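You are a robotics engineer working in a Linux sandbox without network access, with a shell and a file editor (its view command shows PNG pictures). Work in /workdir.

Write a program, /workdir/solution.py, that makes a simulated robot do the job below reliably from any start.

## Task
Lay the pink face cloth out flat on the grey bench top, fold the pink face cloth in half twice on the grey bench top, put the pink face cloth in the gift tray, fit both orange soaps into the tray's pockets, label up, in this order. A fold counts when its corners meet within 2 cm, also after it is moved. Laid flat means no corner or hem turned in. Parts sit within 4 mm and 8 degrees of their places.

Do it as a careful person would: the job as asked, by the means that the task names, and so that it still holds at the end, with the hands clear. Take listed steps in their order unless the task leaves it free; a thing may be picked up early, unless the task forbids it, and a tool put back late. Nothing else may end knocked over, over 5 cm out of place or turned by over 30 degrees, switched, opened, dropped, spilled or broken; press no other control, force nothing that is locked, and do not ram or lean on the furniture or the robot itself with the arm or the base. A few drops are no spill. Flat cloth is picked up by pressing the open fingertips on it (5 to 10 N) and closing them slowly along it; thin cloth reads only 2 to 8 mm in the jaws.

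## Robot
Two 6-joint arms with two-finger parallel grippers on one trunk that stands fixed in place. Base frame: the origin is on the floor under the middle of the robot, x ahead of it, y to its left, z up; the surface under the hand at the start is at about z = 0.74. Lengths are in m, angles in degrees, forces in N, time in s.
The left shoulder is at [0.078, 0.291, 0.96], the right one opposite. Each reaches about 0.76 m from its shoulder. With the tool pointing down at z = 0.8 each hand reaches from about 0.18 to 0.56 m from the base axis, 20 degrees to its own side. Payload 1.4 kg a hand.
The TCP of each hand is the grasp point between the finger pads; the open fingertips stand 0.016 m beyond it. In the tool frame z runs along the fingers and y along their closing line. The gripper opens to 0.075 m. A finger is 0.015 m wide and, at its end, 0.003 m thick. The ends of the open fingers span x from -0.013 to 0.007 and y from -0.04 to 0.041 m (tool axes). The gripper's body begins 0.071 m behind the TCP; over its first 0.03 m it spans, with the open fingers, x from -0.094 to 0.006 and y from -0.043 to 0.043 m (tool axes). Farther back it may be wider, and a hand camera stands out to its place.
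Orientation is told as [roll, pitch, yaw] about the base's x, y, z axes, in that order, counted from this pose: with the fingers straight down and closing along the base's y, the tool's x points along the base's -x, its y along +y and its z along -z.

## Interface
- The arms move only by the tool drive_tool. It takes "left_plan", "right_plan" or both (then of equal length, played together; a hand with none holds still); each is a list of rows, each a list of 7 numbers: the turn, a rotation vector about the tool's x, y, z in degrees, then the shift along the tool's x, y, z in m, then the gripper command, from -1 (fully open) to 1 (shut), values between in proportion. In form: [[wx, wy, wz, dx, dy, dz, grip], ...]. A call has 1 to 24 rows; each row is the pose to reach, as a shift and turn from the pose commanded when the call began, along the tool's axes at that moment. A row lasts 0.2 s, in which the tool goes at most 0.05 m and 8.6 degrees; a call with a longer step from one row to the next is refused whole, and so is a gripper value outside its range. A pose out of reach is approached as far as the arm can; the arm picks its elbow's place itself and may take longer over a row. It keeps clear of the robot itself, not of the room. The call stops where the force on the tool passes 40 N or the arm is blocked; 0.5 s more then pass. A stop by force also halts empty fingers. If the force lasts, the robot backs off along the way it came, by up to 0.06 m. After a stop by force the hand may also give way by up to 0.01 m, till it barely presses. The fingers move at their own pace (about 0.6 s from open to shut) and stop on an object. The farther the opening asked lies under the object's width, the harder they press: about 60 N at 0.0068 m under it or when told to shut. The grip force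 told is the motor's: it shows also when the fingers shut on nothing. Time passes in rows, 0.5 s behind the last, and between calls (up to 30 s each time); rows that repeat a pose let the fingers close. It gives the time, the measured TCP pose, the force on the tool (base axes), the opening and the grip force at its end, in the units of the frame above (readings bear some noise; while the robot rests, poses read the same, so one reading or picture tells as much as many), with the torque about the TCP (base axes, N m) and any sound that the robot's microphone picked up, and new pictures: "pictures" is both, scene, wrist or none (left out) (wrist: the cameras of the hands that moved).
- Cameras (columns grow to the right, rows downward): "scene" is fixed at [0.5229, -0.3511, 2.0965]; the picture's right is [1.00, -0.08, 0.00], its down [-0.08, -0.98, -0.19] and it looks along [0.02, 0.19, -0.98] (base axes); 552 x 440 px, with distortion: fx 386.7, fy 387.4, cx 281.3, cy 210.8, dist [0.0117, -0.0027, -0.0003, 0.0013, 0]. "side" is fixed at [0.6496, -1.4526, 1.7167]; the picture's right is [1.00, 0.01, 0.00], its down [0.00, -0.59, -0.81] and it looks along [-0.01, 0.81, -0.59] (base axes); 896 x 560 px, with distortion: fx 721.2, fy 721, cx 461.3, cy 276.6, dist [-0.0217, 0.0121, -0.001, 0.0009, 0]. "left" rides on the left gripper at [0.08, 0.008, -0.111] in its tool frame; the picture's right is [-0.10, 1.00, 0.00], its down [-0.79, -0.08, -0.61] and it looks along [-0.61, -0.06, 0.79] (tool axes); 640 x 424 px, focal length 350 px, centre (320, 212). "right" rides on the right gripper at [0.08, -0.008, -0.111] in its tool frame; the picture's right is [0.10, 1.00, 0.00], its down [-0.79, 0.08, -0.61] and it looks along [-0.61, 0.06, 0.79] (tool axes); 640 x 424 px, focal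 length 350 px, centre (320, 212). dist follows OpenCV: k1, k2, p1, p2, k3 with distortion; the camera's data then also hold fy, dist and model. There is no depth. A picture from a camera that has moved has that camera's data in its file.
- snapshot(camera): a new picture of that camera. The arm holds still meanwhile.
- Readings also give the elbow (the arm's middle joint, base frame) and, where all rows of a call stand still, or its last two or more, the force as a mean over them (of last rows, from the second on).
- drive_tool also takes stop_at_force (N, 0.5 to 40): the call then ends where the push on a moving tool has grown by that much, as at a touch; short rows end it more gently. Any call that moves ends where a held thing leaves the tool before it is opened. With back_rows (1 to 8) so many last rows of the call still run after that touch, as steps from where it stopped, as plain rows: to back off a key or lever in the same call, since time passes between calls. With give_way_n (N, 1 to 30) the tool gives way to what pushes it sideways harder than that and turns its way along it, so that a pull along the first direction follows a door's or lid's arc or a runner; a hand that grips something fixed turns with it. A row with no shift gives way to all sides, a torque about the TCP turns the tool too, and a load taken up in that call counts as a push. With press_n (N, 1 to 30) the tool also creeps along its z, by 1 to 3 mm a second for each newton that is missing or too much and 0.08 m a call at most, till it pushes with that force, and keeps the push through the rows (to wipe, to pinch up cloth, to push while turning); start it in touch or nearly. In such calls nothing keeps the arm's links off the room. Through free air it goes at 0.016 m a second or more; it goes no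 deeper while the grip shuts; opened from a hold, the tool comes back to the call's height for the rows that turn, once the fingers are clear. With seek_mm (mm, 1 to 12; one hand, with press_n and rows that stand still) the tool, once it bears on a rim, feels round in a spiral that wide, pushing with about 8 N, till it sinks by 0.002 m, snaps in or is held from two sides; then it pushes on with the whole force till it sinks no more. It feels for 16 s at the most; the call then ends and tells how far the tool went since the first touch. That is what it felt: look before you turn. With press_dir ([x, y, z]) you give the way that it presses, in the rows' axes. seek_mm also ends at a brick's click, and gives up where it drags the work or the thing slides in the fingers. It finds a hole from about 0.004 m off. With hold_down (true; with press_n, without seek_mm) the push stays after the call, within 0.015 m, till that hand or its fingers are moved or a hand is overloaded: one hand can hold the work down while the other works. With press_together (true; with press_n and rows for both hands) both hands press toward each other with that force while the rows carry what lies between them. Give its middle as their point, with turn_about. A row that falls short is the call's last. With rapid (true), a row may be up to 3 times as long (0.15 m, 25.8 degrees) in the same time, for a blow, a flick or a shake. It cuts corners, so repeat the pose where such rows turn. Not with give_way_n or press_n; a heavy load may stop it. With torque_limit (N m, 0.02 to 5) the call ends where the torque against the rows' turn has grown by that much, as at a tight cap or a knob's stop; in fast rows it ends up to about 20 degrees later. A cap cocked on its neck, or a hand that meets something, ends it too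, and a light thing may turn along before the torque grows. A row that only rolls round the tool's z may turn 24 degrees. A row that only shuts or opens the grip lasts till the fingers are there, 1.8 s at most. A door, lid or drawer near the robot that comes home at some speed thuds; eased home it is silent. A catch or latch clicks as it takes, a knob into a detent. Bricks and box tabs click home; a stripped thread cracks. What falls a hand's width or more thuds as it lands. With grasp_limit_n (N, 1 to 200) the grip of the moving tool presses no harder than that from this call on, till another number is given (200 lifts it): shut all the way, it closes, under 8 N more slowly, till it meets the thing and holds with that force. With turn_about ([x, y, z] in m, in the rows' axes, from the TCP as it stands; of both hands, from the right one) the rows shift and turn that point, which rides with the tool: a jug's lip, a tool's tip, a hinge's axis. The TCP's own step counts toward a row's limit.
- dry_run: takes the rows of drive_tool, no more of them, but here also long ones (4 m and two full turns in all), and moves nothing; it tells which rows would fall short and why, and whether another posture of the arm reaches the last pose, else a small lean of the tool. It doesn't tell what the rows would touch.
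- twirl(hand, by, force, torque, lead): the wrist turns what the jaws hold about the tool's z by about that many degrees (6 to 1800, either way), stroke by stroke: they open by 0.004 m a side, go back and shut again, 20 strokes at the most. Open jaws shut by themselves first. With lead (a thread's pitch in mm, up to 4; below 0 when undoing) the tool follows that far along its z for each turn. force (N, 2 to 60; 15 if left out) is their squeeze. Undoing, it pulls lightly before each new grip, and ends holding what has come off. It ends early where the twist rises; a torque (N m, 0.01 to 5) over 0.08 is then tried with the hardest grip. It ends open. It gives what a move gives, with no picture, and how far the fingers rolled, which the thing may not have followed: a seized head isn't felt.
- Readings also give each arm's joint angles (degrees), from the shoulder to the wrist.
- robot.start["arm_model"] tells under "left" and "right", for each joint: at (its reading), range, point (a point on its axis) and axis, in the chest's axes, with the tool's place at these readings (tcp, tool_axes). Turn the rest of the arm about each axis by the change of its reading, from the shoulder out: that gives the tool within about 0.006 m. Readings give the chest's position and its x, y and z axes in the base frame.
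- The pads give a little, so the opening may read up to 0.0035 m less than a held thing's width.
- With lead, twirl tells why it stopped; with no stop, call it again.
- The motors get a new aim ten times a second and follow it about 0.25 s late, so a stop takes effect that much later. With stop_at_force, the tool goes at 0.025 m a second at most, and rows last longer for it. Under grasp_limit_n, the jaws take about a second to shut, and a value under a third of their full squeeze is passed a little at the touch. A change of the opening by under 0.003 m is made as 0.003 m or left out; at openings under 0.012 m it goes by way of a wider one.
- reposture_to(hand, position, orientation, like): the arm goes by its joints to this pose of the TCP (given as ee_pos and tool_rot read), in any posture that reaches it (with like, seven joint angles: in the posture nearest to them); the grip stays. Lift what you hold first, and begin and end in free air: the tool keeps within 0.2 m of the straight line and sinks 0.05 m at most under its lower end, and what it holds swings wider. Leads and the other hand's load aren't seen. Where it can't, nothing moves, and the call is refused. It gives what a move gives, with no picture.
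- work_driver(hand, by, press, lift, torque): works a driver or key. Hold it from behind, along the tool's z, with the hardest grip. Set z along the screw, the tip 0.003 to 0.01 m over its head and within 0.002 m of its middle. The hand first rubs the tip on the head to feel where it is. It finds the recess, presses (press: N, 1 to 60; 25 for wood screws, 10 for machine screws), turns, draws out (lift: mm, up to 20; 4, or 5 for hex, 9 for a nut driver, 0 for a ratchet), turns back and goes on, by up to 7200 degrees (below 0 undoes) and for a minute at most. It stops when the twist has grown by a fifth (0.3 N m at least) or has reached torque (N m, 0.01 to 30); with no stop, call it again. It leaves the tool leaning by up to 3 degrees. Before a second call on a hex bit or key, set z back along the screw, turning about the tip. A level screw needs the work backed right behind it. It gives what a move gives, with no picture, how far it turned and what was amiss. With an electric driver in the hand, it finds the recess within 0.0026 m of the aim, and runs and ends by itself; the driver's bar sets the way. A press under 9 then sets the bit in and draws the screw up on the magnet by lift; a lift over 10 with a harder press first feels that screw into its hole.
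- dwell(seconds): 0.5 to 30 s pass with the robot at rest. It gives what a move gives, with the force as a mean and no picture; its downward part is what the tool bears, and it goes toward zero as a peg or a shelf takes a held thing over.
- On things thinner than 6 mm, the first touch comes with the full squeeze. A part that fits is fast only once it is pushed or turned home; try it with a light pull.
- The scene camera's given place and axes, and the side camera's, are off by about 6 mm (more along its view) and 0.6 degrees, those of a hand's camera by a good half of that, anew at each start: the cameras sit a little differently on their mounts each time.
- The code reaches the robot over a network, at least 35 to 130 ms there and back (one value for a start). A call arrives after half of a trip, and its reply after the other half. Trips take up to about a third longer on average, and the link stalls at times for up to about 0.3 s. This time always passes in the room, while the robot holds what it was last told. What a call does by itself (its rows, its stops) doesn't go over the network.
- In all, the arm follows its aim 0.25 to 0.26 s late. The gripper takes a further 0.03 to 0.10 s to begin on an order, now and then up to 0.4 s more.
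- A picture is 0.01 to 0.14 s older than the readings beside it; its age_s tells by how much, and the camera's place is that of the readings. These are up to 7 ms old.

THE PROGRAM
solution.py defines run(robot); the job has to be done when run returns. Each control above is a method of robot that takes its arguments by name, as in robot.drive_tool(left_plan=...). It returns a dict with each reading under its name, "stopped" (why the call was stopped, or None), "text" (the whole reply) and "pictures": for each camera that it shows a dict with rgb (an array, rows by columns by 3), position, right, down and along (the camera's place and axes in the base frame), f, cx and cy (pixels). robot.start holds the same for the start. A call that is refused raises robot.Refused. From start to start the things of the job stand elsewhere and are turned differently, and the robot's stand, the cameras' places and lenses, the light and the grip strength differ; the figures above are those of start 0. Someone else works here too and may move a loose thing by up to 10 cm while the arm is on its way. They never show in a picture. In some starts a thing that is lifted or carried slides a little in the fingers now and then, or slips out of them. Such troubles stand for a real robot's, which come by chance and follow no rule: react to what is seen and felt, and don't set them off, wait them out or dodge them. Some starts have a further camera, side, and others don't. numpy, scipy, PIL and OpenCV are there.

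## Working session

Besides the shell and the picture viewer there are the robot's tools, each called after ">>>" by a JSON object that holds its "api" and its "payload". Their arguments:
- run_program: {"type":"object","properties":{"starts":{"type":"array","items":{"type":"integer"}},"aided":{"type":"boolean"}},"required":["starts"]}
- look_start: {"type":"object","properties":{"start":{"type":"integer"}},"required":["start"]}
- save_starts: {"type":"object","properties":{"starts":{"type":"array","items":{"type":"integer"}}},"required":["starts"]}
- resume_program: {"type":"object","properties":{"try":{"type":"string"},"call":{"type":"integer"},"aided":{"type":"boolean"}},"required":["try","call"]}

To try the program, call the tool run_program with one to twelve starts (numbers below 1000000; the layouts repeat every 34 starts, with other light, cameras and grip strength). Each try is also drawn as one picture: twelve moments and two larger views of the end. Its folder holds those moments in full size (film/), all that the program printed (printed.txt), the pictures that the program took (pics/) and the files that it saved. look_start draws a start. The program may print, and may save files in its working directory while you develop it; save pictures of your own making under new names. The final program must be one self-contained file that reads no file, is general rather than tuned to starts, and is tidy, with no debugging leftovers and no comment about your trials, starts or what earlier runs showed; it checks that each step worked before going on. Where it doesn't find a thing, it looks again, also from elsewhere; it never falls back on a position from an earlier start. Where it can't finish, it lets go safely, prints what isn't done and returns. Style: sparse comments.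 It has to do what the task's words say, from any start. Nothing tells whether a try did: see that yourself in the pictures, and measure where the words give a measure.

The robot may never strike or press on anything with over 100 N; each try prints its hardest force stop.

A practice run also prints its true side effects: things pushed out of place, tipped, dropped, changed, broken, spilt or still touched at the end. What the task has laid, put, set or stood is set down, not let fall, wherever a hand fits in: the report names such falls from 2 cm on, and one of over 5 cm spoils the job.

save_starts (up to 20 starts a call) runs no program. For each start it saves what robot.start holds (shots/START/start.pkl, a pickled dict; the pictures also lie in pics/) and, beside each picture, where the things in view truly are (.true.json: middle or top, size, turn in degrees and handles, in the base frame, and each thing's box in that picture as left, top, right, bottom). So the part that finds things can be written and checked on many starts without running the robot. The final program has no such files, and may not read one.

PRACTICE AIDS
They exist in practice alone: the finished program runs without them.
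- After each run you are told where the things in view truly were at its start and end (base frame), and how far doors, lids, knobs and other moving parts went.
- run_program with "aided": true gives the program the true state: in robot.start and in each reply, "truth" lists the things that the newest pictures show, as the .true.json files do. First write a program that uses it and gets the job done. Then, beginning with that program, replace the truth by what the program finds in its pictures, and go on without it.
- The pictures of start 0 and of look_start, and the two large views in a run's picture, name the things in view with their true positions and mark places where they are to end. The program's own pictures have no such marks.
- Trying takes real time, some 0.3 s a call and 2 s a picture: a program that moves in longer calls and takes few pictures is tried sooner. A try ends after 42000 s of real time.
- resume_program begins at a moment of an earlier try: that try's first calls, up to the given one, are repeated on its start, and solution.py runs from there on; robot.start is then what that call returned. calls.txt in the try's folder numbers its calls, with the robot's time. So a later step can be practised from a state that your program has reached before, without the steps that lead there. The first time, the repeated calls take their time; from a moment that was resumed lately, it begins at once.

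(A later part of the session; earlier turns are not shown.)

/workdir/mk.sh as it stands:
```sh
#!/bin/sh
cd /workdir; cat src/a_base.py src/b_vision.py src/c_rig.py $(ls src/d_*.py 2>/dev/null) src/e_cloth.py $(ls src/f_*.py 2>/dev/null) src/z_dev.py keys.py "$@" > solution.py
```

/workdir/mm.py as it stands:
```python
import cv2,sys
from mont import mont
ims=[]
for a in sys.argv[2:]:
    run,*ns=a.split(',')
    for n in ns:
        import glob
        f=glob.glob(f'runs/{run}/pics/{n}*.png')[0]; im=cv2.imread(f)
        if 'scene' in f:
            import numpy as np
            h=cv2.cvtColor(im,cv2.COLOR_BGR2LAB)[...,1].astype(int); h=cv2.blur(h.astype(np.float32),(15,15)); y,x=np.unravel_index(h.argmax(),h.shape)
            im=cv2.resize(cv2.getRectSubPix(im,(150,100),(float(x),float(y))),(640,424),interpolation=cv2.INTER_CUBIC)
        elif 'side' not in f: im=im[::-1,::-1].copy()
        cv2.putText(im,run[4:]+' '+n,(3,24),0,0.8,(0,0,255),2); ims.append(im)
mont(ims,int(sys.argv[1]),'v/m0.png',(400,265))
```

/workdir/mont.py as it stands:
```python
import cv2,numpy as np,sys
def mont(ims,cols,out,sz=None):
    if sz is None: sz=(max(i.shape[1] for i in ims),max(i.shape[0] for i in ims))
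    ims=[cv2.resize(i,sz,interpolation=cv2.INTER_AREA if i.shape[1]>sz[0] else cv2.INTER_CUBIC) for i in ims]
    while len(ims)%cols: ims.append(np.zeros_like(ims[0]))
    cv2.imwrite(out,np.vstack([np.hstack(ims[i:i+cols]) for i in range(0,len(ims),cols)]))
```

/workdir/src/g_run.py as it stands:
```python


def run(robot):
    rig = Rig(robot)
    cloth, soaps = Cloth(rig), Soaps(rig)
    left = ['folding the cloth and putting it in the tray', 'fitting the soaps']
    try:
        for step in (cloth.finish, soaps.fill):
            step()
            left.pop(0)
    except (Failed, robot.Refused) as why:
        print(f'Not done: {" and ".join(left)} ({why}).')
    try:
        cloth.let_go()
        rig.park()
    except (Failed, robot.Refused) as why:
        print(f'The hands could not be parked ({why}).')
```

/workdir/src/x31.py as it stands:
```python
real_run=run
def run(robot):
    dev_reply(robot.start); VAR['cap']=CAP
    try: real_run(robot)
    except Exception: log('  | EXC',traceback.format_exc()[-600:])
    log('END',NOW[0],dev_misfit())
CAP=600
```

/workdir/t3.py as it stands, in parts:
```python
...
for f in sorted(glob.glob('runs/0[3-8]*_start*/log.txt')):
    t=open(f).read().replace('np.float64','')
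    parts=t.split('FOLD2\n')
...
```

View /workdir/v/m0.png

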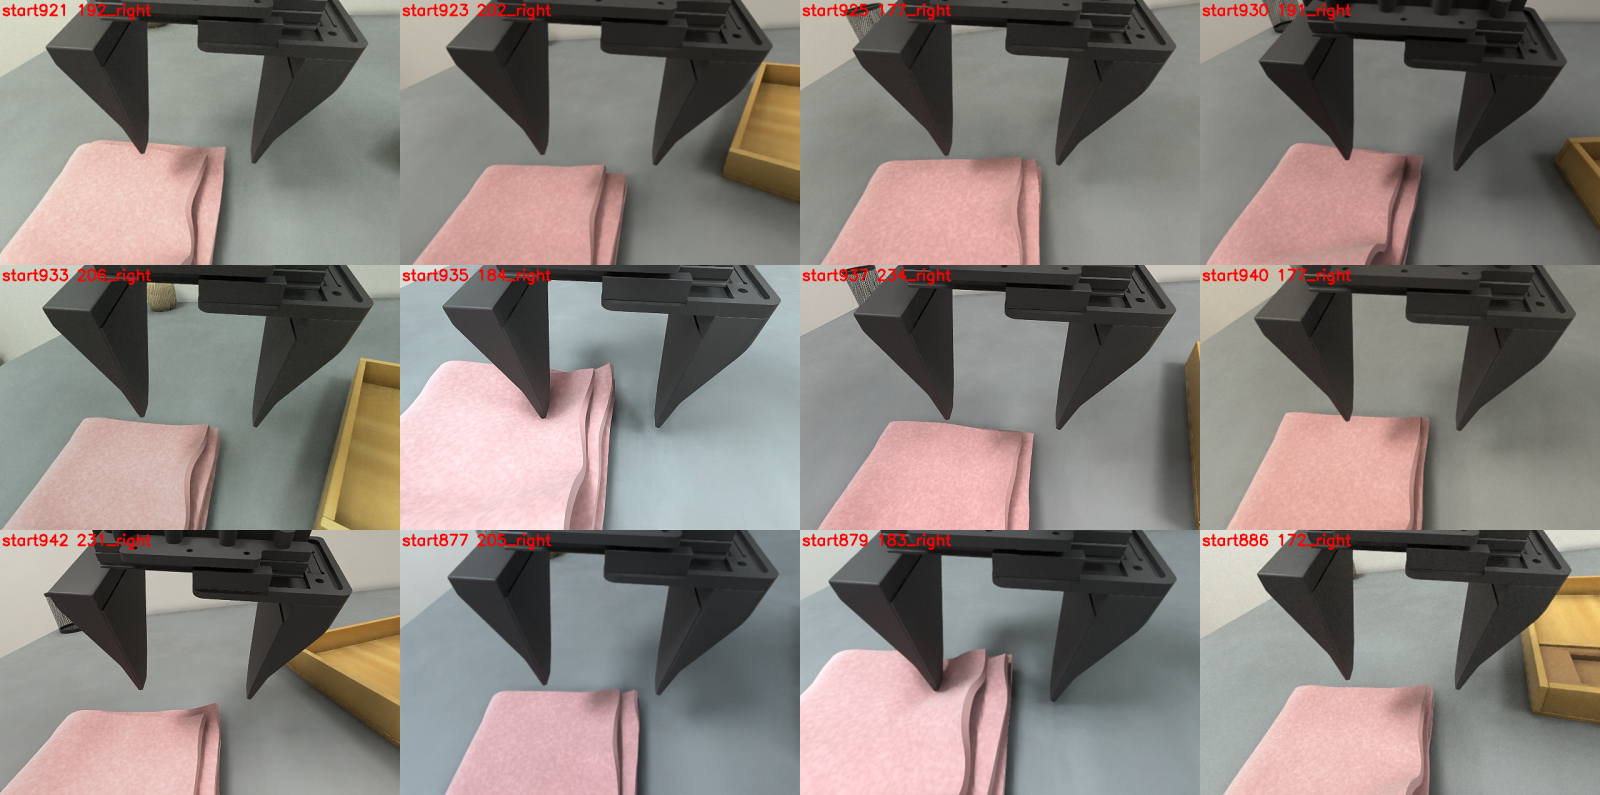

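```bash
cd /workdir; cat > pk.py <<'E'
import glob,re,subprocess,sys
def released(r):
    L=[p.split('/')[-1][:-4] for p in sorted(glob.glob(f'runs/{r}/pics/*.png'))]
    last_left=max(i for i,n in enumerate(L) if 'left' in n and any('scene' in m for m in L[i:i+2]) and int(n[:3])<int(L[-1][:3])-40)
    sc=[i for i,n in enumerate(L) if 'scene' in n and i>last_left]
    for a,b in zip(sc,sc[1:]):
        if b-a==3: return L[b-1]
if __name__=='__main__':
    args=[]
    for r in ['081_start921','081_start923','081_start925','081_start930','081_start933','081_start935','081_start937','081_start940','081_start942','080_start877','080_start879','080_start886']:
        n=released(r); print(r,n)
        if n: args.append(f"{r},{n}")
    subprocess.run(['python3','mm.py','4',*args])
E
python3 pk.py
```

```text
081_start921 221_right
081_start923 230_right
081_start925 200_right
081_start930 223_right
081_start933 235_right
081_start935 207_right
081_start937 260_right
081_start940 205_right
081_start942 264_right
080_start877 234_right
080_start879 206_right
080_start886 201_right
```

View /workdir/v/m0.png

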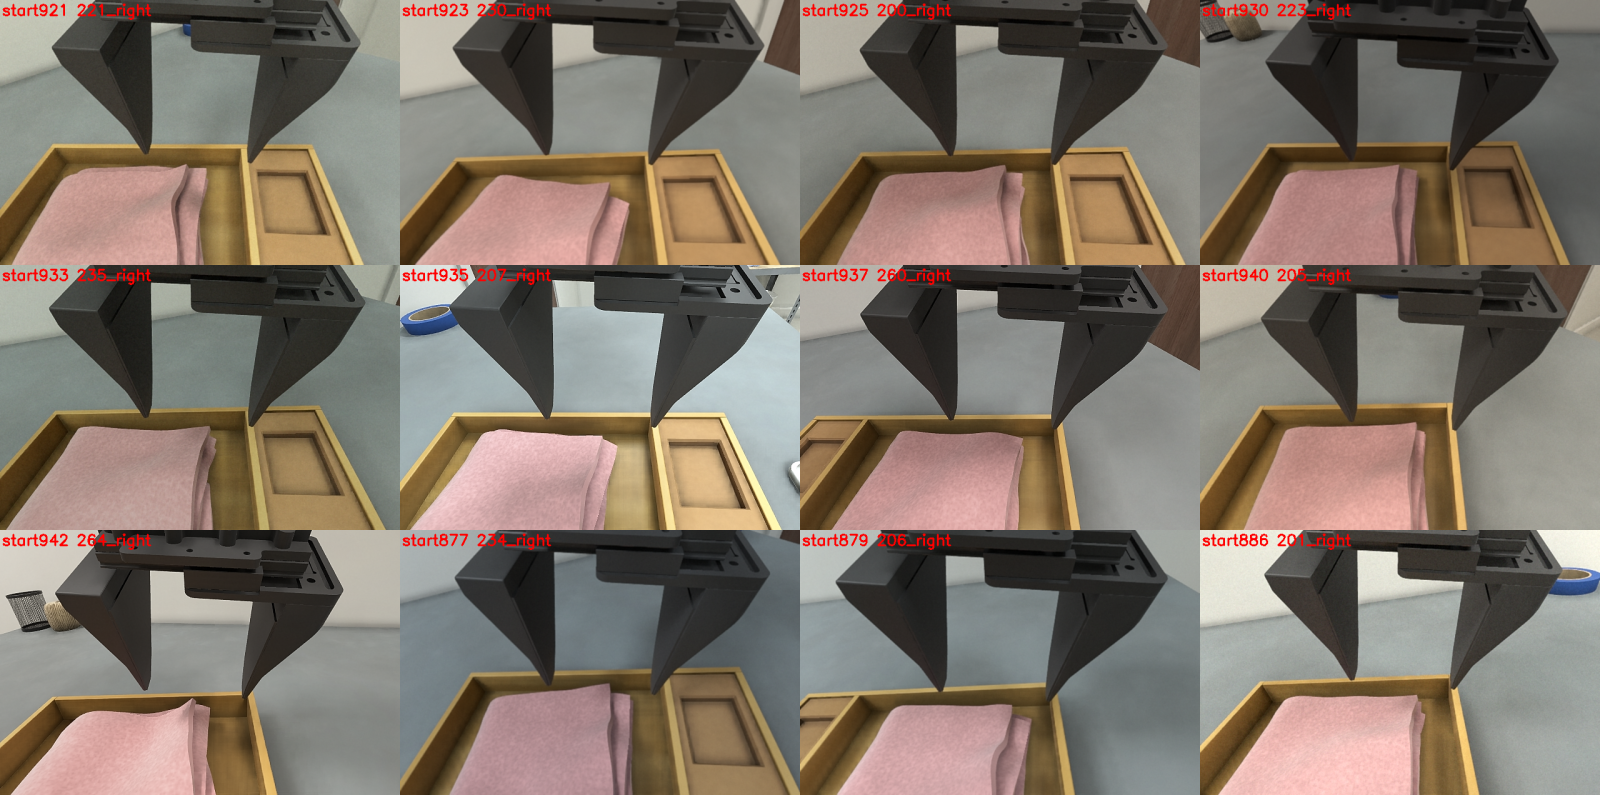

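```bash
cd /workdir; ./mk.sh src/g_run.py src/x31.py; python3 -c "
q=[2,4,6,8,10,11,13,14,16,20,23,27,29]
print([1020+k for k in q[:12]])"
```

```text
[1022, 1024, 1026, 1028, 1030, 1031, 1033, 1034, 1036, 1040, 1043, 1047]
```

>>> {"api": "run_program", "payload": {"starts": [1022,1024,1026,1028,1030,1031,1033,1034,1036,1040,1043,1047], "aided": true}}

```text
start 1022: the program ran to its end; ended at 343 s after 238 calls; force stops 0; side effects: none; picture: runs/082_start1022/film.png
truly, at the start (base frame, m): pink face cloth middle [0.692, 0.328, 0.758], its own corners [[0.685, 0.354, 0.743], [0.561, 0.329, 0.745], [0.607, 0.318, 0.764], [0.762, 0.249, 0.743]], 36% lying open; grey bench top top [0.595, -0.13, 0.74], turned -90.0 degrees; gift tray top [0.57, -0.204, 0.745], turned 169.0 degrees; wooden gift tray middle [0.54, -0.198, 0.756], turned 169.0 degrees; lemongrass guest soap middle [0.282, -0.236, 0.754], turned -97.0 degrees; lemongrass guest soap middle [0.273, -0.313, 0.754], turned -97.0 degrees; white soap tray middle [0.277, -0.274, 0.744], turned -97.0 degrees
truly, at the end (base frame, m): pink face cloth middle [0.592, -0.211, 0.759], its own corners [[0.631, -0.287, 0.768], [0.632, -0.289, 0.758], [0.633, -0.288, 0.748], [0.648, -0.272, 0.748]], 27% lying open; grey bench top top [0.595, -0.13, 0.74], turned -90.0 degrees; gift tray top [0.57, -0.205, 0.745], turned 169.0 degrees; wooden gift tray middle [0.54, -0.199, 0.756], turned 169.0 degrees; lemongrass guest soap middle [0.45, -0.135, 0.771], turned -101.0 degrees; lemongrass guest soap middle [0.433, -0.224, 0.771], turned -101.0 degrees; white soap tray middle [0.277, -0.274, 0.744], turned -97.0 degrees

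start 1024: the program ran to its end; ended at 370 s after 251 calls; force stops 0; side effects: none; picture: runs/082_start1024/film.png
truly, at the start (base frame, m): pink face cloth middle [0.625, 0.208, 0.755], its own corners [[0.624, 0.242, 0.742], [0.502, 0.247, 0.746], [0.527, 0.112, 0.743], [0.686, 0.118, 0.743]], 48% lying open; grey bench top top [0.545, -0.18, 0.74], turned -90.0 degrees; gift tray top [0.438, -0.208, 0.745], turned -79.0 degrees; wooden gift tray middle [0.444, -0.238, 0.756], turned -79.0 degrees; lemongrass guest soap middle [0.237, -0.267, 0.754], turned -87.0 degrees; lemongrass guest soap middle [0.241, -0.345, 0.754], turned -87.0 degrees; white soap tray middle [0.239, -0.306, 0.744], turned -87.0 degrees
truly, at the end (base frame, m): pink face cloth middle [0.453, -0.202, 0.76], its own corners [[0.515, -0.248, 0.773], [0.528, -0.261, 0.758], [0.521, -0.261, 0.748], [0.515, -0.253, 0.748]], 27% lying open; grey bench top top [0.545, -0.18, 0.74], turned -90.0 degrees; gift tray top [0.438, -0.208, 0.745], turned -79.0 degrees; wooden gift tray middle [0.444, -0.238, 0.756], turned -79.0 degrees; lemongrass guest soap middle [0.418, -0.346, 0.771], turned -169.0 degrees; lemongrass guest soap middle [0.509, -0.328, 0.771], turned -169.0 degrees; white soap tray middle [0.239, -0.306, 0.744], turned -87.0 degrees

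start 1026: the program ran to its end; ended at 331 s after 246 calls; force stops 0; side effects: none; picture: runs/082_start1026/film.png
truly, at the start (base frame, m): pink face cloth middle [0.563, 0.284, 0.758], its own corners [[0.553, 0.309, 0.742], [0.437, 0.252, 0.745], [0.486, 0.219, 0.762], [0.647, 0.232, 0.743]], 38% lying open; grey bench top top [0.545, -0.18, 0.74], turned -90.0 degrees; gift tray top [0.489, -0.25, 0.745], turned -167.0 degrees; wooden gift tray middle [0.459, -0.257, 0.756], turned -167.0 degrees; lemongrass guest soap middle [0.235, -0.226, 0.754], turned -102.0 degrees; lemongrass guest soap middle [0.219, -0.302, 0.754], turned -102.0 degrees; white soap tray middle [0.227, -0.264, 0.744], turned -102.0 degrees
truly, at the end (base frame, m): pink face cloth middle [0.509, -0.251, 0.759], its own corners [[0.581, -0.287, 0.766], [0.579, -0.299, 0.759], [0.584, -0.301, 0.751], [0.588, -0.291, 0.748]], 26% lying open; grey bench top top [0.545, -0.18, 0.74], turned -90.0 degrees; gift tray top [0.489, -0.25, 0.745], turned -166.0 degrees; wooden gift tray middle [0.459, -0.257, 0.756], turned -166.0 degrees; lemongrass guest soap middle [0.352, -0.236, 0.771], turned -76.0 degrees; lemongrass guest soap middle [0.373, -0.326, 0.771], turned -76.0 degrees; white soap tray middle [0.227, -0.264, 0.744], turned -102.0 degrees

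start 1028: the program ran to its end; ended at 323 s after 236 calls; force stops 0; side effects: none; picture: runs/082_start1028/film.png
truly, at the start (base frame, m): pink face cloth middle [0.598, 0.228, 0.756], its own corners [[0.598, 0.267, 0.743], [0.469, 0.212, 0.75], [0.531, 0.127, 0.745], [0.693, 0.175, 0.744]], 43% lying open; grey bench top top [0.545, -0.18, 0.74], turned -90.0 degrees; gift tray top [0.481, -0.342, 0.745], turned 159.0 degrees; wooden gift tray middle [0.452, -0.33, 0.756], turned 159.0 degrees; lemongrass guest soap middle [0.235, -0.284, 0.754], turned -98.0 degrees; lemongrass guest soap middle [0.224, -0.362, 0.754], turned -98.0 degrees; white soap tray middle [0.23, -0.323, 0.744], turned -98.0 degrees
truly, at the end (base frame, m): pink face cloth middle [0.49, -0.35, 0.76], its own corners [[0.534, -0.425, 0.766], [0.519, -0.435, 0.766], [0.519, -0.435, 0.748], [0.521, -0.424, 0.748]], 26% lying open; grey bench top top [0.545, -0.18, 0.74], turned -90.0 degrees; gift tray top [0.481, -0.341, 0.745], turned 159.0 degrees; wooden gift tray middle [0.452, -0.33, 0.756], turned 159.0 degrees; lemongrass guest soap middle [0.343, -0.337, 0.771], turned -110.0 degrees; lemongrass guest soap middle [0.376, -0.252, 0.771], turned -111.0 degrees; white soap tray middle [0.23, -0.323, 0.744], turned -98.0 degrees

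start 1030: the program ran to its end; ended at 342 s after 245 calls; force stops 0; side effects: none; picture: runs/082_start1030/film.png
truly, at the start (base frame, m): pink face cloth middle [0.613, 0.449, 0.758], its own corners [[0.604, 0.473, 0.743], [0.485, 0.457, 0.745], [0.521, 0.416, 0.761], [0.678, 0.367, 0.743]], 39% lying open; grey bench top top [0.595, -0.03, 0.74], turned -90.0 degrees; gift tray top [0.557, -0.184, 0.745], turned -140.0 degrees; wooden gift tray middle [0.534, -0.204, 0.756], turned -140.0 degrees; lemongrass guest soap middle [0.284, -0.128, 0.754], turned -98.0 degrees; lemongrass guest soap middle [0.274, -0.206, 0.754], turned -98.0 degrees; white soap tray middle [0.279, -0.167, 0.744], turned -98.0 degrees
truly, at the end (base frame, m): pink face cloth middle [0.567, -0.198, 0.76], its own corners [[0.577, -0.28, 0.767], [0.562, -0.289, 0.758], [0.566, -0.29, 0.749], [0.567, -0.279, 0.748]], 27% lying open; grey bench top top [0.595, -0.03, 0.74], turned -90.0 degrees; gift tray top [0.557, -0.184, 0.745], turned -140.0 degrees; wooden gift tray middle [0.533, -0.204, 0.756], turned -140.0 degrees; lemongrass guest soap middle [0.486, -0.303, 0.771], turned -50.0 degrees; lemongrass guest soap middle [0.427, -0.232, 0.771], turned -50.0 degrees; white soap tray middle [0.279, -0.167, 0.744], turned -98.0 degrees

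start 1031: the program ran to its end; ended at 352 s after 253 calls; force stops 0; side effects: none; picture: runs/082_start1031/film.png
truly, at the start (base frame, m): pink face cloth middle [0.587, 0.236, 0.757], its own corners [[0.582, 0.262, 0.743], [0.458, 0.246, 0.749], [0.508, 0.158, 0.747], [0.655, 0.157, 0.743]], 40% lying open; grey bench top top [0.595, -0.18, 0.74], turned -90.0 degrees; gift tray top [0.488, -0.293, 0.745], turned -78.0 degrees; wooden gift tray middle [0.495, -0.323, 0.756], turned -78.0 degrees; lemongrass guest soap middle [0.3, -0.281, 0.754], turned -99.0 degrees; lemongrass guest soap middle [0.289, -0.358, 0.754], turned -99.0 degrees; white soap tray middle [0.295, -0.319, 0.744], turned -99.0 degrees
truly, at the end (base frame, m): pink face cloth middle [0.482, -0.307, 0.761], its own corners [[0.458, -0.385, 0.769], [0.44, -0.381, 0.762], [0.439, -0.376, 0.748], [0.449, -0.379, 0.748]], 25% lying open; grey bench top top [0.595, -0.18, 0.74], turned -90.0 degrees; gift tray top [0.488, -0.293, 0.745], turned -78.0 degrees; wooden gift tray middle [0.494, -0.324, 0.756], turned -78.0 degrees; lemongrass guest soap middle [0.469, -0.432, 0.771], turned -168.0 degrees; lemongrass guest soap middle [0.56, -0.413, 0.771], turned 12.0 degrees; white soap tray middle [0.295, -0.319, 0.744], turned -99.0 degrees

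start 1033: the program ran to its end; ended at 416 s after 280 calls; force stops 0; side effects: none; picture: runs/082_start1033/film.png
truly, at the start (base frame, m): pink face cloth middle [0.622, 0.338, 0.757], its own corners [[0.614, 0.366, 0.743], [0.495, 0.32, 0.747], [0.549, 0.249, 0.746], [0.71, 0.28, 0.743]], 41% lying open; grey bench top top [0.645, -0.13, 0.74], turned -90.0 degrees; gift tray top [0.522, -0.146, 0.745], turned -79.0 degrees; wooden gift tray middle [0.527, -0.176, 0.756], turned -79.0 degrees; lemongrass guest soap middle [0.336, -0.181, 0.754], turned -106.0 degrees; lemongrass guest soap middle [0.314, -0.256, 0.754], turned -106.0 degrees; white soap tray middle [0.325, -0.219, 0.744], turned -106.0 degrees
truly, at the end (base frame, m): pink face cloth middle [0.542, -0.147, 0.76], its own corners [[0.605, -0.2, 0.775], [0.623, -0.197, 0.766], [0.608, -0.197, 0.748], [0.606, -0.185, 0.748]], 26% lying open; grey bench top top [0.645, -0.13, 0.74], turned -90.0 degrees; gift tray top [0.522, -0.147, 0.745], turned -80.0 degrees; wooden gift tray middle [0.527, -0.178, 0.756], turned -80.0 degrees; lemongrass guest soap middle [0.591, -0.268, 0.771], turned 11.0 degrees; lemongrass guest soap middle [0.501, -0.285, 0.771], turned -170.0 degrees; white soap tray middle [0.325, -0.219, 0.744], turned -106.0 degrees

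start 1034: the program ran to its end; ended at 367 s after 258 calls; force stops 0; side effects: none; picture: runs/082_start1034/film.png
truly, at the start (base frame, m): pink face cloth middle [0.639, 0.215, 0.755], its own corners [[0.641, 0.245, 0.742], [0.519, 0.257, 0.746], [0.534, 0.127, 0.743], [0.698, 0.119, 0.743]], 48% lying open; grey bench top top [0.645, -0.23, 0.74], turned -90.0 degrees; gift tray top [0.6, -0.412, 0.745], turned 135.0 degrees; wooden gift tray middle [0.578, -0.39, 0.756], turned 135.0 degrees; lemongrass guest soap middle [0.33, -0.295, 0.754], turned -91.0 degrees; lemongrass guest soap middle [0.328, -0.373, 0.754], turned -91.0 degrees; white soap tray middle [0.329, -0.334, 0.744], turned -91.0 degrees
truly, at the end (base frame, m): pink face cloth middle [0.596, -0.42, 0.763], its own corners [[0.608, -0.507, 0.766], [0.603, -0.506, 0.761], [0.591, -0.505, 0.748], [0.612, -0.501, 0.748]], 25% lying open; grey bench top top [0.645, -0.23, 0.74], turned -90.0 degrees; gift tray top [0.599, -0.413, 0.745], turned 135.0 degrees; wooden gift tray middle [0.577, -0.391, 0.756], turned 135.0 degrees; lemongrass guest soap middle [0.54, -0.288, 0.771], turned -135.0 degrees; lemongrass guest soap middle [0.474, -0.353, 0.771], turned -135.0 degrees; white soap tray middle [0.329, -0.334, 0.744], turned -91.0 degrees

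start 1036: the program ran to its end; ended at 360 s after 271 calls; force stops 0; side effects: none; picture: runs/082_start1036/film.png
truly, at the start (base frame, m): pink face cloth middle [0.574, 0.228, 0.759], its own corners [[0.565, 0.249, 0.743], [0.452, 0.186, 0.745], [0.502, 0.161, 0.762], [0.665, 0.179, 0.744]], 36% lying open; grey bench top top [0.595, -0.23, 0.74], turned -90.0 degrees; gift tray top [0.531, -0.44, 0.745], turned -158.0 degrees; wooden gift tray middle [0.502, -0.452, 0.756], turned -158.0 degrees; lemongrass guest soap middle [0.29, -0.331, 0.754], turned -90.0 degrees; lemongrass guest soap middle [0.29, -0.409, 0.754], turned -90.0 degrees; white soap tray middle [0.29, -0.37, 0.744], turned -90.0 degrees
truly, at the end (base frame, m): pink face cloth middle [0.54, -0.459, 0.76], its own corners [[0.494, -0.533, 0.768], [0.49, -0.53, 0.764], [0.487, -0.532, 0.749], [0.505, -0.537, 0.748]], 27% lying open; grey bench top top [0.595, -0.23, 0.74], turned -90.0 degrees; gift tray top [0.53, -0.441, 0.745], turned -158.0 degrees; wooden gift tray middle [0.501, -0.452, 0.756], turned -158.0 degrees; lemongrass guest soap middle [0.425, -0.533, 0.771], turned -68.0 degrees; lemongrass guest soap middle [0.392, -0.447, 0.771], turned -68.0 degrees; white soap tray middle [0.29, -0.37, 0.744], turned -90.0 degrees

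start 1040: the program ran to its end; ended at 355 s after 247 calls; force stops 0; side effects: none; picture: runs/082_start1040/film.png
truly, at the start (base frame, m): pink face cloth middle [0.581, 0.247, 0.755], its own corners [[0.58, 0.279, 0.742], [0.459, 0.284, 0.748], [0.482, 0.154, 0.743], [0.641, 0.157, 0.743]], 47% lying open; grey bench top top [0.595, -0.18, 0.74], turned -90.0 degrees; gift tray top [0.473, -0.265, 0.745], turned -90.0 degrees; wooden gift tray middle [0.473, -0.296, 0.756], turned -90.0 degrees; lemongrass guest soap middle [0.282, -0.262, 0.754], turned -102.0 degrees; lemongrass guest soap middle [0.266, -0.338, 0.754], turned -102.0 degrees; white soap tray middle [0.274, -0.3, 0.744], turned -102.0 degrees
truly, at the end (base frame, m): pink face cloth middle [0.485, -0.269, 0.759], its own corners [[0.55, -0.325, 0.768], [0.548, -0.335, 0.758], [0.551, -0.334, 0.749], [0.554, -0.324, 0.748]], 26% lying open; grey bench top top [0.595, -0.18, 0.74], turned -90.0 degrees; gift tray top [0.473, -0.265, 0.745], turned -90.0 degrees; wooden gift tray middle [0.473, -0.296, 0.756], turned -90.0 degrees; lemongrass guest soap middle [0.52, -0.396, 0.771], turned 0.0 degrees; lemongrass guest soap middle [0.427, -0.397, 0.771], turned -180.0 degrees; white soap tray middle [0.274, -0.3, 0.744], turned -102.0 degrees

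start 1043: the program ran to its end; ended at 404 s after 282 calls; force stops 0; side effects: none; picture: runs/082_start1043/film.png
truly, at the start (base frame, m): pink face cloth middle [0.656, 0.208, 0.756], its own corners [[0.648, 0.233, 0.743], [0.528, 0.194, 0.746], [0.586, 0.108, 0.744], [0.743, 0.146, 0.743]], 42% lying open; grey bench top top [0.595, -0.23, 0.74], turned -90.0 degrees; gift tray top [0.546, -0.365, 0.745], turned -137.0 degrees; wooden gift tray middle [0.523, -0.386, 0.756], turned -137.0 degrees; lemongrass guest soap middle [0.285, -0.326, 0.754], turned -90.0 degrees; lemongrass guest soap middle [0.285, -0.404, 0.754], turned -90.0 degrees; white soap tray middle [0.285, -0.365, 0.744], turned -90.0 degrees
truly, at the end (base frame, m): pink face cloth middle [0.56, -0.375, 0.76], its own corners [[0.559, -0.459, 0.77], [0.551, -0.461, 0.759], [0.55, -0.459, 0.748], [0.552, -0.45, 0.748]], 26% lying open; grey bench top top [0.595, -0.23, 0.74], turned -90.0 degrees; gift tray top [0.546, -0.365, 0.745], turned -137.0 degrees; wooden gift tray middle [0.523, -0.387, 0.756], turned -137.0 degrees; lemongrass guest soap middle [0.42, -0.421, 0.771], turned -47.0 degrees; lemongrass guest soap middle [0.481, -0.489, 0.771], turned 133.0 degrees; white soap tray middle [0.285, -0.365, 0.744], turned -90.0 degrees

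start 1047: the program ran to its end; ended at 364 s after 268 calls; force stops 0; side effects: none; picture: runs/082_start1047/film.png
truly, at the start (base frame, m): pink face cloth middle [0.587, 0.232, 0.757], its own corners [[0.579, 0.258, 0.743], [0.461, 0.209, 0.75], [0.521, 0.136, 0.751], [0.679, 0.175, 0.743]], 41% lying open; grey bench top top [0.545, -0.18, 0.74], turned -90.0 degrees; gift tray top [0.47, -0.244, 0.745], turned -113.0 degrees; wooden gift tray middle [0.458, -0.272, 0.756], turned -113.0 degrees; lemongrass guest soap middle [0.231, -0.26, 0.754], turned -83.0 degrees; lemongrass guest soap middle [0.241, -0.337, 0.754], turned -83.0 degrees; white soap tray middle [0.236, -0.299, 0.744], turned -83.0 degrees
truly, at the end (base frame, m): pink face cloth middle [0.477, -0.25, 0.76], its own corners [[0.518, -0.327, 0.768], [0.504, -0.335, 0.761], [0.502, -0.335, 0.748], [0.507, -0.324, 0.748]], 26% lying open; grey bench top top [0.545, -0.18, 0.74], turned -90.0 degrees; gift tray top [0.47, -0.244, 0.745], turned -113.0 degrees; wooden gift tray middle [0.458, -0.272, 0.756], turned -113.0 degrees; lemongrass guest soap middle [0.462, -0.383, 0.771], turned 157.0 degrees; lemongrass guest soap middle [0.377, -0.346, 0.771], turned -23.0 degrees; white soap tray middle [0.236, -0.299, 0.744], turned -83.0 degrees
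```

```bash
cd /workdir; python3 q.py 082; grep -h END runs/082*/log.txt | cut -c1-130; cat j3.py | head -60
```

```text
082_1022 f1  -4 -17   5 -14 |f2 -15   4 -18   7 -12  11 m19 |d  -3   7  -2   6  -5   3 M24 |held   6  -5  -1  -2 -11   3 w9.6 ez4 ar0.276 1:again
082_1024 f1   6  -8  23 -15 |f2  -9  -7  -5 -14   4   7 m23 |d   0   3  -5   3   1  -7 M19 |held  -5  -6 -23 -11 -15   5 w11.6 ez9 ar0.275
082_1026 f1  -3 -17   5 -17 |f2 -15   4 -15  12  -6  18 m19 |d   6   2   9  -2  11 -12 M14 |held   2   3   0  10  -6  14 w10.9 ez11 ar0.256 -:level right  1:again W:again
082_1028 f1   3 -13   0 -11 |f2 -11  -2  -9   4   5  -5 m17 |d   0   0  -2  -6  -3  -8 M17 |held  -5  -2 -27   4 -16  -8 w10.4 ez2 ar0.285
082_1030 f1   7  -8  -9  -5 |f2  -7  -8 -12  -2   4   0 m16 |d  -1  -1   2  -3   3  -7 M17 |held  -4 -12  -9  -5 -10  -2 w11.5 ez9 ar0.262
082_1031 f1  -2 -16   4 -16 |f2 -14   2 -11   1   1   3 m15 |d   5   3   2  -1   6 -11 M21 |held   1  -3  -6  -1  -5  -4 w11.0 ez3 ar0.255 W:again W:stopped in r
082_1033 f1   4 -18  21 -19 |f2 -17  -4  -8 -15  -7   5 m20 |d   5   5  -6   0  -8  -1 M21 |held   1  -7 -14 -16 -14   1 w8.7 ez5 ar0.265 W:again
082_1034 f1  -8 -11   4 -24 |f2 -13  10  -3   3  -1   4 m17 |d  -5   2  -7   0  -6  -5 M21 |held   7   1  -8  -7  -6  -9 w9.4 ez3 ar0.251 1:again
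082_1036 f1  -6 -21   2 -18 |f2 -16   8 -10  10  -6  11 m18 |d   1   3  -2   2  -3  -4 M19 |held  -5   9 -25  13 -22   9 w9.0 ez4 ar0.272 W:again W:stopped in r
082_1040 f1  -3 -15   9 -17 |f2 -14   3 -12   6  -3  11 m14 |d   4   1   2   1   3  -7 M13 |held   1  -1  -6   2  -9   5 w11.2 ez3 ar0.268 W:again
082_1043 f1   5 -10   7 -16 |f2 -11  -2 -11   0   0   1 m12 |d   4  -4   2  -7  -2 -12 M11 |held  -7  -2 -15   1 -19   3 w10.7 ez6 ar0.261 W:again W:stopped in r
082_1047 f1   1 -13   6 -16 |f2 -13   1  -9  -2   3  -2 m16 |d   1   0  -2   1  -2  -9 M18 |held  -4   0 -24   6 -15  -7 w10.5 ez4 ar0.272 W:stopped in r
f1   [0.0, -13.9, 6.4, -15.7] [4.8, 3.9, 8.2, 4.4]
f2   [-12.9, 0.8, -10.2, 0.8, -1.5, 5.3] [2.8, 5.3, 3.9, 8.0, 5.1, 6.3]
d    [1.4, 1.8, -0.8, -0.5, -0.4, -6.7] [3.3, 2.7, 4.2, 3.5, 5.2, 4.3]
fin  [-11.5, 2.5, -11.0, 0.3, -1.9, -1.3] [3.5, 6.6, 3.3, 8.6, 7.9, 8.2]
bed  [-78.1, 71.2, -85.7, 58.6] [7.0, 6.4, 7.9, 7.4]
fin CD [-9.1  1.7] [5.7 8.3] CB [ 0.5 -2.2] [2.8 5.8] ok 8 of 12
END 343.4 true [ 0.5 -0.6  0. ] 0 0 true [-1.2 -0.3  0. ] 0 0 tray [0.54, -0.199] 169.0
END 369.5 true [ 0.1 -1.1  0. ] 0 0 true [ 0.4 -0.7  0. ] 0 0 tray [0.444, -0.238] -79.0
END 330.8 true [-0.1  1.3  0. ] 0 0 true [-0.1 -0.1  0. ] 0 0 tray [0.459, -0.257] -166.0
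END 323.1 true [-0.6  0.7  0. ] 1 0 true [0.6 1.1 0. ] 0 0 tray [0.452, -0.33] 159.0
END 342.0 true [-0.6  0.4  0. ] -0 0 true [-0.5  0.8  0. ] -0 0 tray [0.533, -0.204] -140.0
END 352.1 true [-0.7 -0.4  0. ] 0 0 true [-0.1 -0.8  0. ] 0 0 tray [0.494, -0.324] -78.0
END 416.1 true [1.2 0.3 0. ] 1 0 true [ 2.  -0.9  0. ] 0 0 tray [0.527, -0.178] -80.0
END 367.1 true [-0.5  1.   0. ] 0 0 true [-0.2  0.3  0. ] 0 0 tray [0.577, -0.391] 135.0
END 360.2 true [ 0.4 -0.8  0. ] -0 0 true [0.7 0.8 0. ] -0 0 tray [0.501, -0.452] -158.0
END 355.4 true [0.8 0.  0. ] 0 0 true [ 0.2 -1.   0. ] 0 0 tray [0.473, -0.296] -90.0
END 403.6 true [0.8 1.5 0. ] 0 0 true [-0.2 -0.3  0. ] 0 0 tray [0.523, -0.387] -137.0
END 363.5 true [ 0.9 -0.6  0. ] 0 0 true [0.6 0.2 0. ] 0 0 tray [0.458, -0.272] -113.0
import numpy as np,sys
from q import rows
from scipy.optimize import minimize
np.set_printoptions(suppress=True,precision=1,linewidth=150)
F=[]
for r in ['056','057','058','062','063','068','074','075']+sys.argv[1:]:
    R=[c for c in rows([r]) if 'fold2' in c and c['fold2m']<33]
    f=np.array([c['fold2'] for c in R]); F.append(f-f.mean(0))
    print(r,f.mean(0),np.mean([c['f1'] for c in R],0))
F=np.vstack(F)
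S=[c for c in rows(sys.argv[1:]) if 'stow' in c and abs(c['stow']-c['fold2']).max()<22]
D=np.array([c['stow']-c['fold2'] for c in S]); print('F',F.std(0),'D',D.mean(0),D.std(0))
rng=np.random.default_rng(0); N=40000
e2=rng.multivariate_normal(np.zeros(6),np.cov(F.T),N); e3=rng.multivariate_normal(D.mean(0),np.cov(D.T),N)
def mx(P):
    P=np.concatenate([np.zeros((len(P),1,2)),P.reshape(-1,3,2)],1)
    return np.max([np.linalg.norm(P[:,i]-P[:,j],axis=1) for i in range(4) for j in range(i)],0)
def mean(x): return np.array([-11+x[0],x[1],x[2]-11-x[0],x[3],x[2],x[4]])
def p(x):
    m=mean(x); g=np.maximum(mx(m+e2),mx(m+e2+e3)); return np.mean(1/(1+np.exp((g-20)/0.5)))
r=minimize(lambda x:-p(x),np.zeros(5)+1,method='Powell',options=dict(xtol=0.05,ftol=1e-3)); print('best f2 mean',mean(r.x),-r.fun)
m=mean(r.x); g=np.maximum(mx(m+e2),mx(m+e2+e3)); print([(t,np.mean(g<t).round(2)) for t in (18,20,22,25)])
```

```bash
cd /workdir; for r in 082_start1024 082_start1033 082_start1030; do awk '/^FOLD1/,/^FOLD2/' runs/$r/log.txt | grep  "BITE\|SPAN\|^TR\|^ST p\|pinch\|gauge" | sed 's/np.float64//g' | cut -c1-170; done
```

```text
  gauge l in=-0.5 side=-2.5 level=2.2
  gauge r in=3.7 side=0.4 level=1.9
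  pinch   t=92 l p=[0.349 0.255 0.759] e=[ 0.  -3.1  3. ] rot=[  7. -14. -85.] F=[-6. -1.  7.] w=0.0049 ff=10.6
  pinch   t=92 r p=[0.375 0.028 0.757] e=[-3.  -1.5  2.2] rot=[ -8. -21.  99.] F=[-6. -5.  9.] w=0.0049 ff=53.5
BITE left 36 -25 0.0049
BITE right 39 22 0.0049
TR lay L tip [358, 198, 59] C [351, 218, 64] D [470, 246, 3] sh [-7, -6] | R tip [367, -21, 59] B [371, -35, 70] A [499, -21, 3] sh [7, -6] top 75
  SPAN [(131.6), (144.6)] 0
TR lay L tip [392, 199, 73] C [384, 219, 77] D [470, 246, 3] sh [-7, -3] | R tip [411, -21, 68] B [414, -36, 79] A [498, -20, 3] sh [10, -3] top 89
  SPAN [(130.6), (139.9)] 0
TR lay L tip [395, 202, 73] C [387, 223, 78] D [470, 246, 3] sh [-7, -2] | R tip [419, -18, 68] B [422, -31, 79] A [498, -20, 3] sh [11, -2] top 89
  SPAN [(118.4), (126.4)] 0
TR lay L tip [419, 204, 43] C [413, 226, 48] D [470, 246, 3] sh [-9, -5] | R tip [446, -17, 43] B [450, -30, 54] A [498, -20, 3] sh [13, -5] top 59
  SPAN [(118.2), (131.1)] 0
TR lay L tip [417, 203, 43] C [411, 223, 47] D [470, 246, 3] sh [-8, -5] | R tip [450, -21, 38] B [453, -34, 50] A [498, -20, 3] sh [14, -5] top 58
ST prepat1 B-A[4, -8] C-D[23, -15] z [3, 5, 9, 3] A [491, -25] D [493, 241] top 22 t=120
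ST patted1 B-A[6, -8] C-D[23, -15] z [3, 6, 9, 3] A [491, -26] D [495, 240] top 23 t=133
  gauge l in=1.0 side=-1.3 level=2.7
  gauge r in=4.3 side=-1.8 level=2.3
  pinch   t=152 l p=[0.35  0.277 0.757] e=[-4.6  1.3  2.6] rot=[  7. -14. -92.] F=[-7. -0. 14.] w=0.0051 ff=13.2
  pinch   t=152 r p=[0.36  0.052 0.758] e=[-4.   3.2  3.1] rot=[ -8. -19.  94.] F=[-6. -5.  9.] w=0.0051 ff=12.5
BITE left 37 -23 0.0051
BITE right 40 20 0.0051
TR lay L tip [340, 251, 57] C [336, 273, 62] D [454, 296, 3] sh [-14, -4] | R tip [349, 33, 60] B [345, 18, 64] A [478, 29, 3] sh [0, 2] top 75
  SPAN [(128.9), (143.4)] 0
TR lay L tip [374, 249, 66] C [370, 270, 71] D [453, 296, 3] sh [-15, -7] | R tip [392, 30, 69] B [388, 14, 72] A [480, 30, 3] sh [5, -1] top 84
  SPAN [(122.5), (140.2)] 0
TR lay L tip [373, 245, 66] C [369, 268, 71] D [453, 296, 3] sh [-14, -9] | R tip [399, 28, 69] B [395, 13, 72] A [480, 30, 3] sh [5, -2] top 84
  SPAN [(116.9), (133.8)] 0
TR lay L tip [392, 246, 44] C [388, 267, 50] D [452, 295, 3] sh [-16, -7] | R tip [423, 26, 43] B [420, 11, 47] A [481, 29, 3] sh [7, -1] top 63
  SPAN [(118.0), (132.7)] 0
TR lay L tip [388, 249, 40] C [383, 270, 44] D [452, 295, 3] sh [-15, -6] | R tip [433, 30, 41] B [429, 14, 44] A [481, 29, 3] sh [8, 0] top 57
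ST prepat1 B-A[3, -17] C-D[20, -19] z [3, 8, 12, 3] A [479, 26] D [475, 287] top 23 t=179
ST patted1 B-A[4, -18] C-D[21, -19] z [3, 7, 12, 3] A [483, 29] D [473, 288] top 20 t=191
  gauge l in=1.6 side=-0.6 level=2.7
  gauge r in=-0.9 side=4.6 level=2.0
  pinch   t=117 l p=[0.349 0.263 0.758] e=[-4.8 -2.9  2.6] rot=[  7. -14. -89.] F=[-7. -0. 13.] w=0.0046 ff=12.4
  pinch   t=117 r p=[0.352 0.048 0.76 ] e=[-4.3  1.8  2.7] rot=[ -8. -20.  96.] F=[-6. -5.  9.] w=0.0044 ff=50.8
BITE left 37 -22 0.0046
BITE right 35 27 0.0044
TR lay L tip [353, 227, 61] C [341, 248, 69] D [469, 269, 3] sh [-5, -9] | R tip [354, 20, 61] B [354, 10, 82] A [470, 0, 3] sh [-8, 1] top 82
  SPAN [(132.2), (140.5)] 0
TR lay L tip [390, 226, 69] C [377, 246, 77] D [469, 269, 3] sh [-5, -10] | R tip [395, 17, 69] B [395, 8, 90] A [470, 0, 3] sh [-6, -1] top 90
  SPAN [(130.2), (137.2)] 0
TR lay L tip [392, 224, 69] C [379, 246, 77] D [469, 269, 3] sh [-6, -11] | R tip [400, 17, 70] B [400, 7, 91] A [470, 0, 3] sh [-6, -1] top 91
  SPAN [(122.5), (130.4)] 0
TR lay L tip [418, 224, 44] C [407, 246, 52] D [469, 269, 3] sh [-7, -12] | R tip [426, 17, 46] B [426, 7, 67] A [471, 0, 3] sh [-5, -3] top 67
  SPAN [(121.8), (129.2)] 0
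TR lay L tip [417, 226, 40] C [405, 247, 48] D [469, 269, 3] sh [-7, -11] | R tip [431, 16, 42] B [431, 6, 62] A [471, 0, 3] sh [-4, -2] top 62
ST prepat1 B-A[5, -8] C-D[-11, -7] z [3, 7, 8, 3] A [466, 0] D [475, 259] top 25 t=141
ST patted1 B-A[7, -8] C-D[-9, -5] z [3, 6, 9, 3] A [467, 0] D [479, 259] top 23 t=153
```

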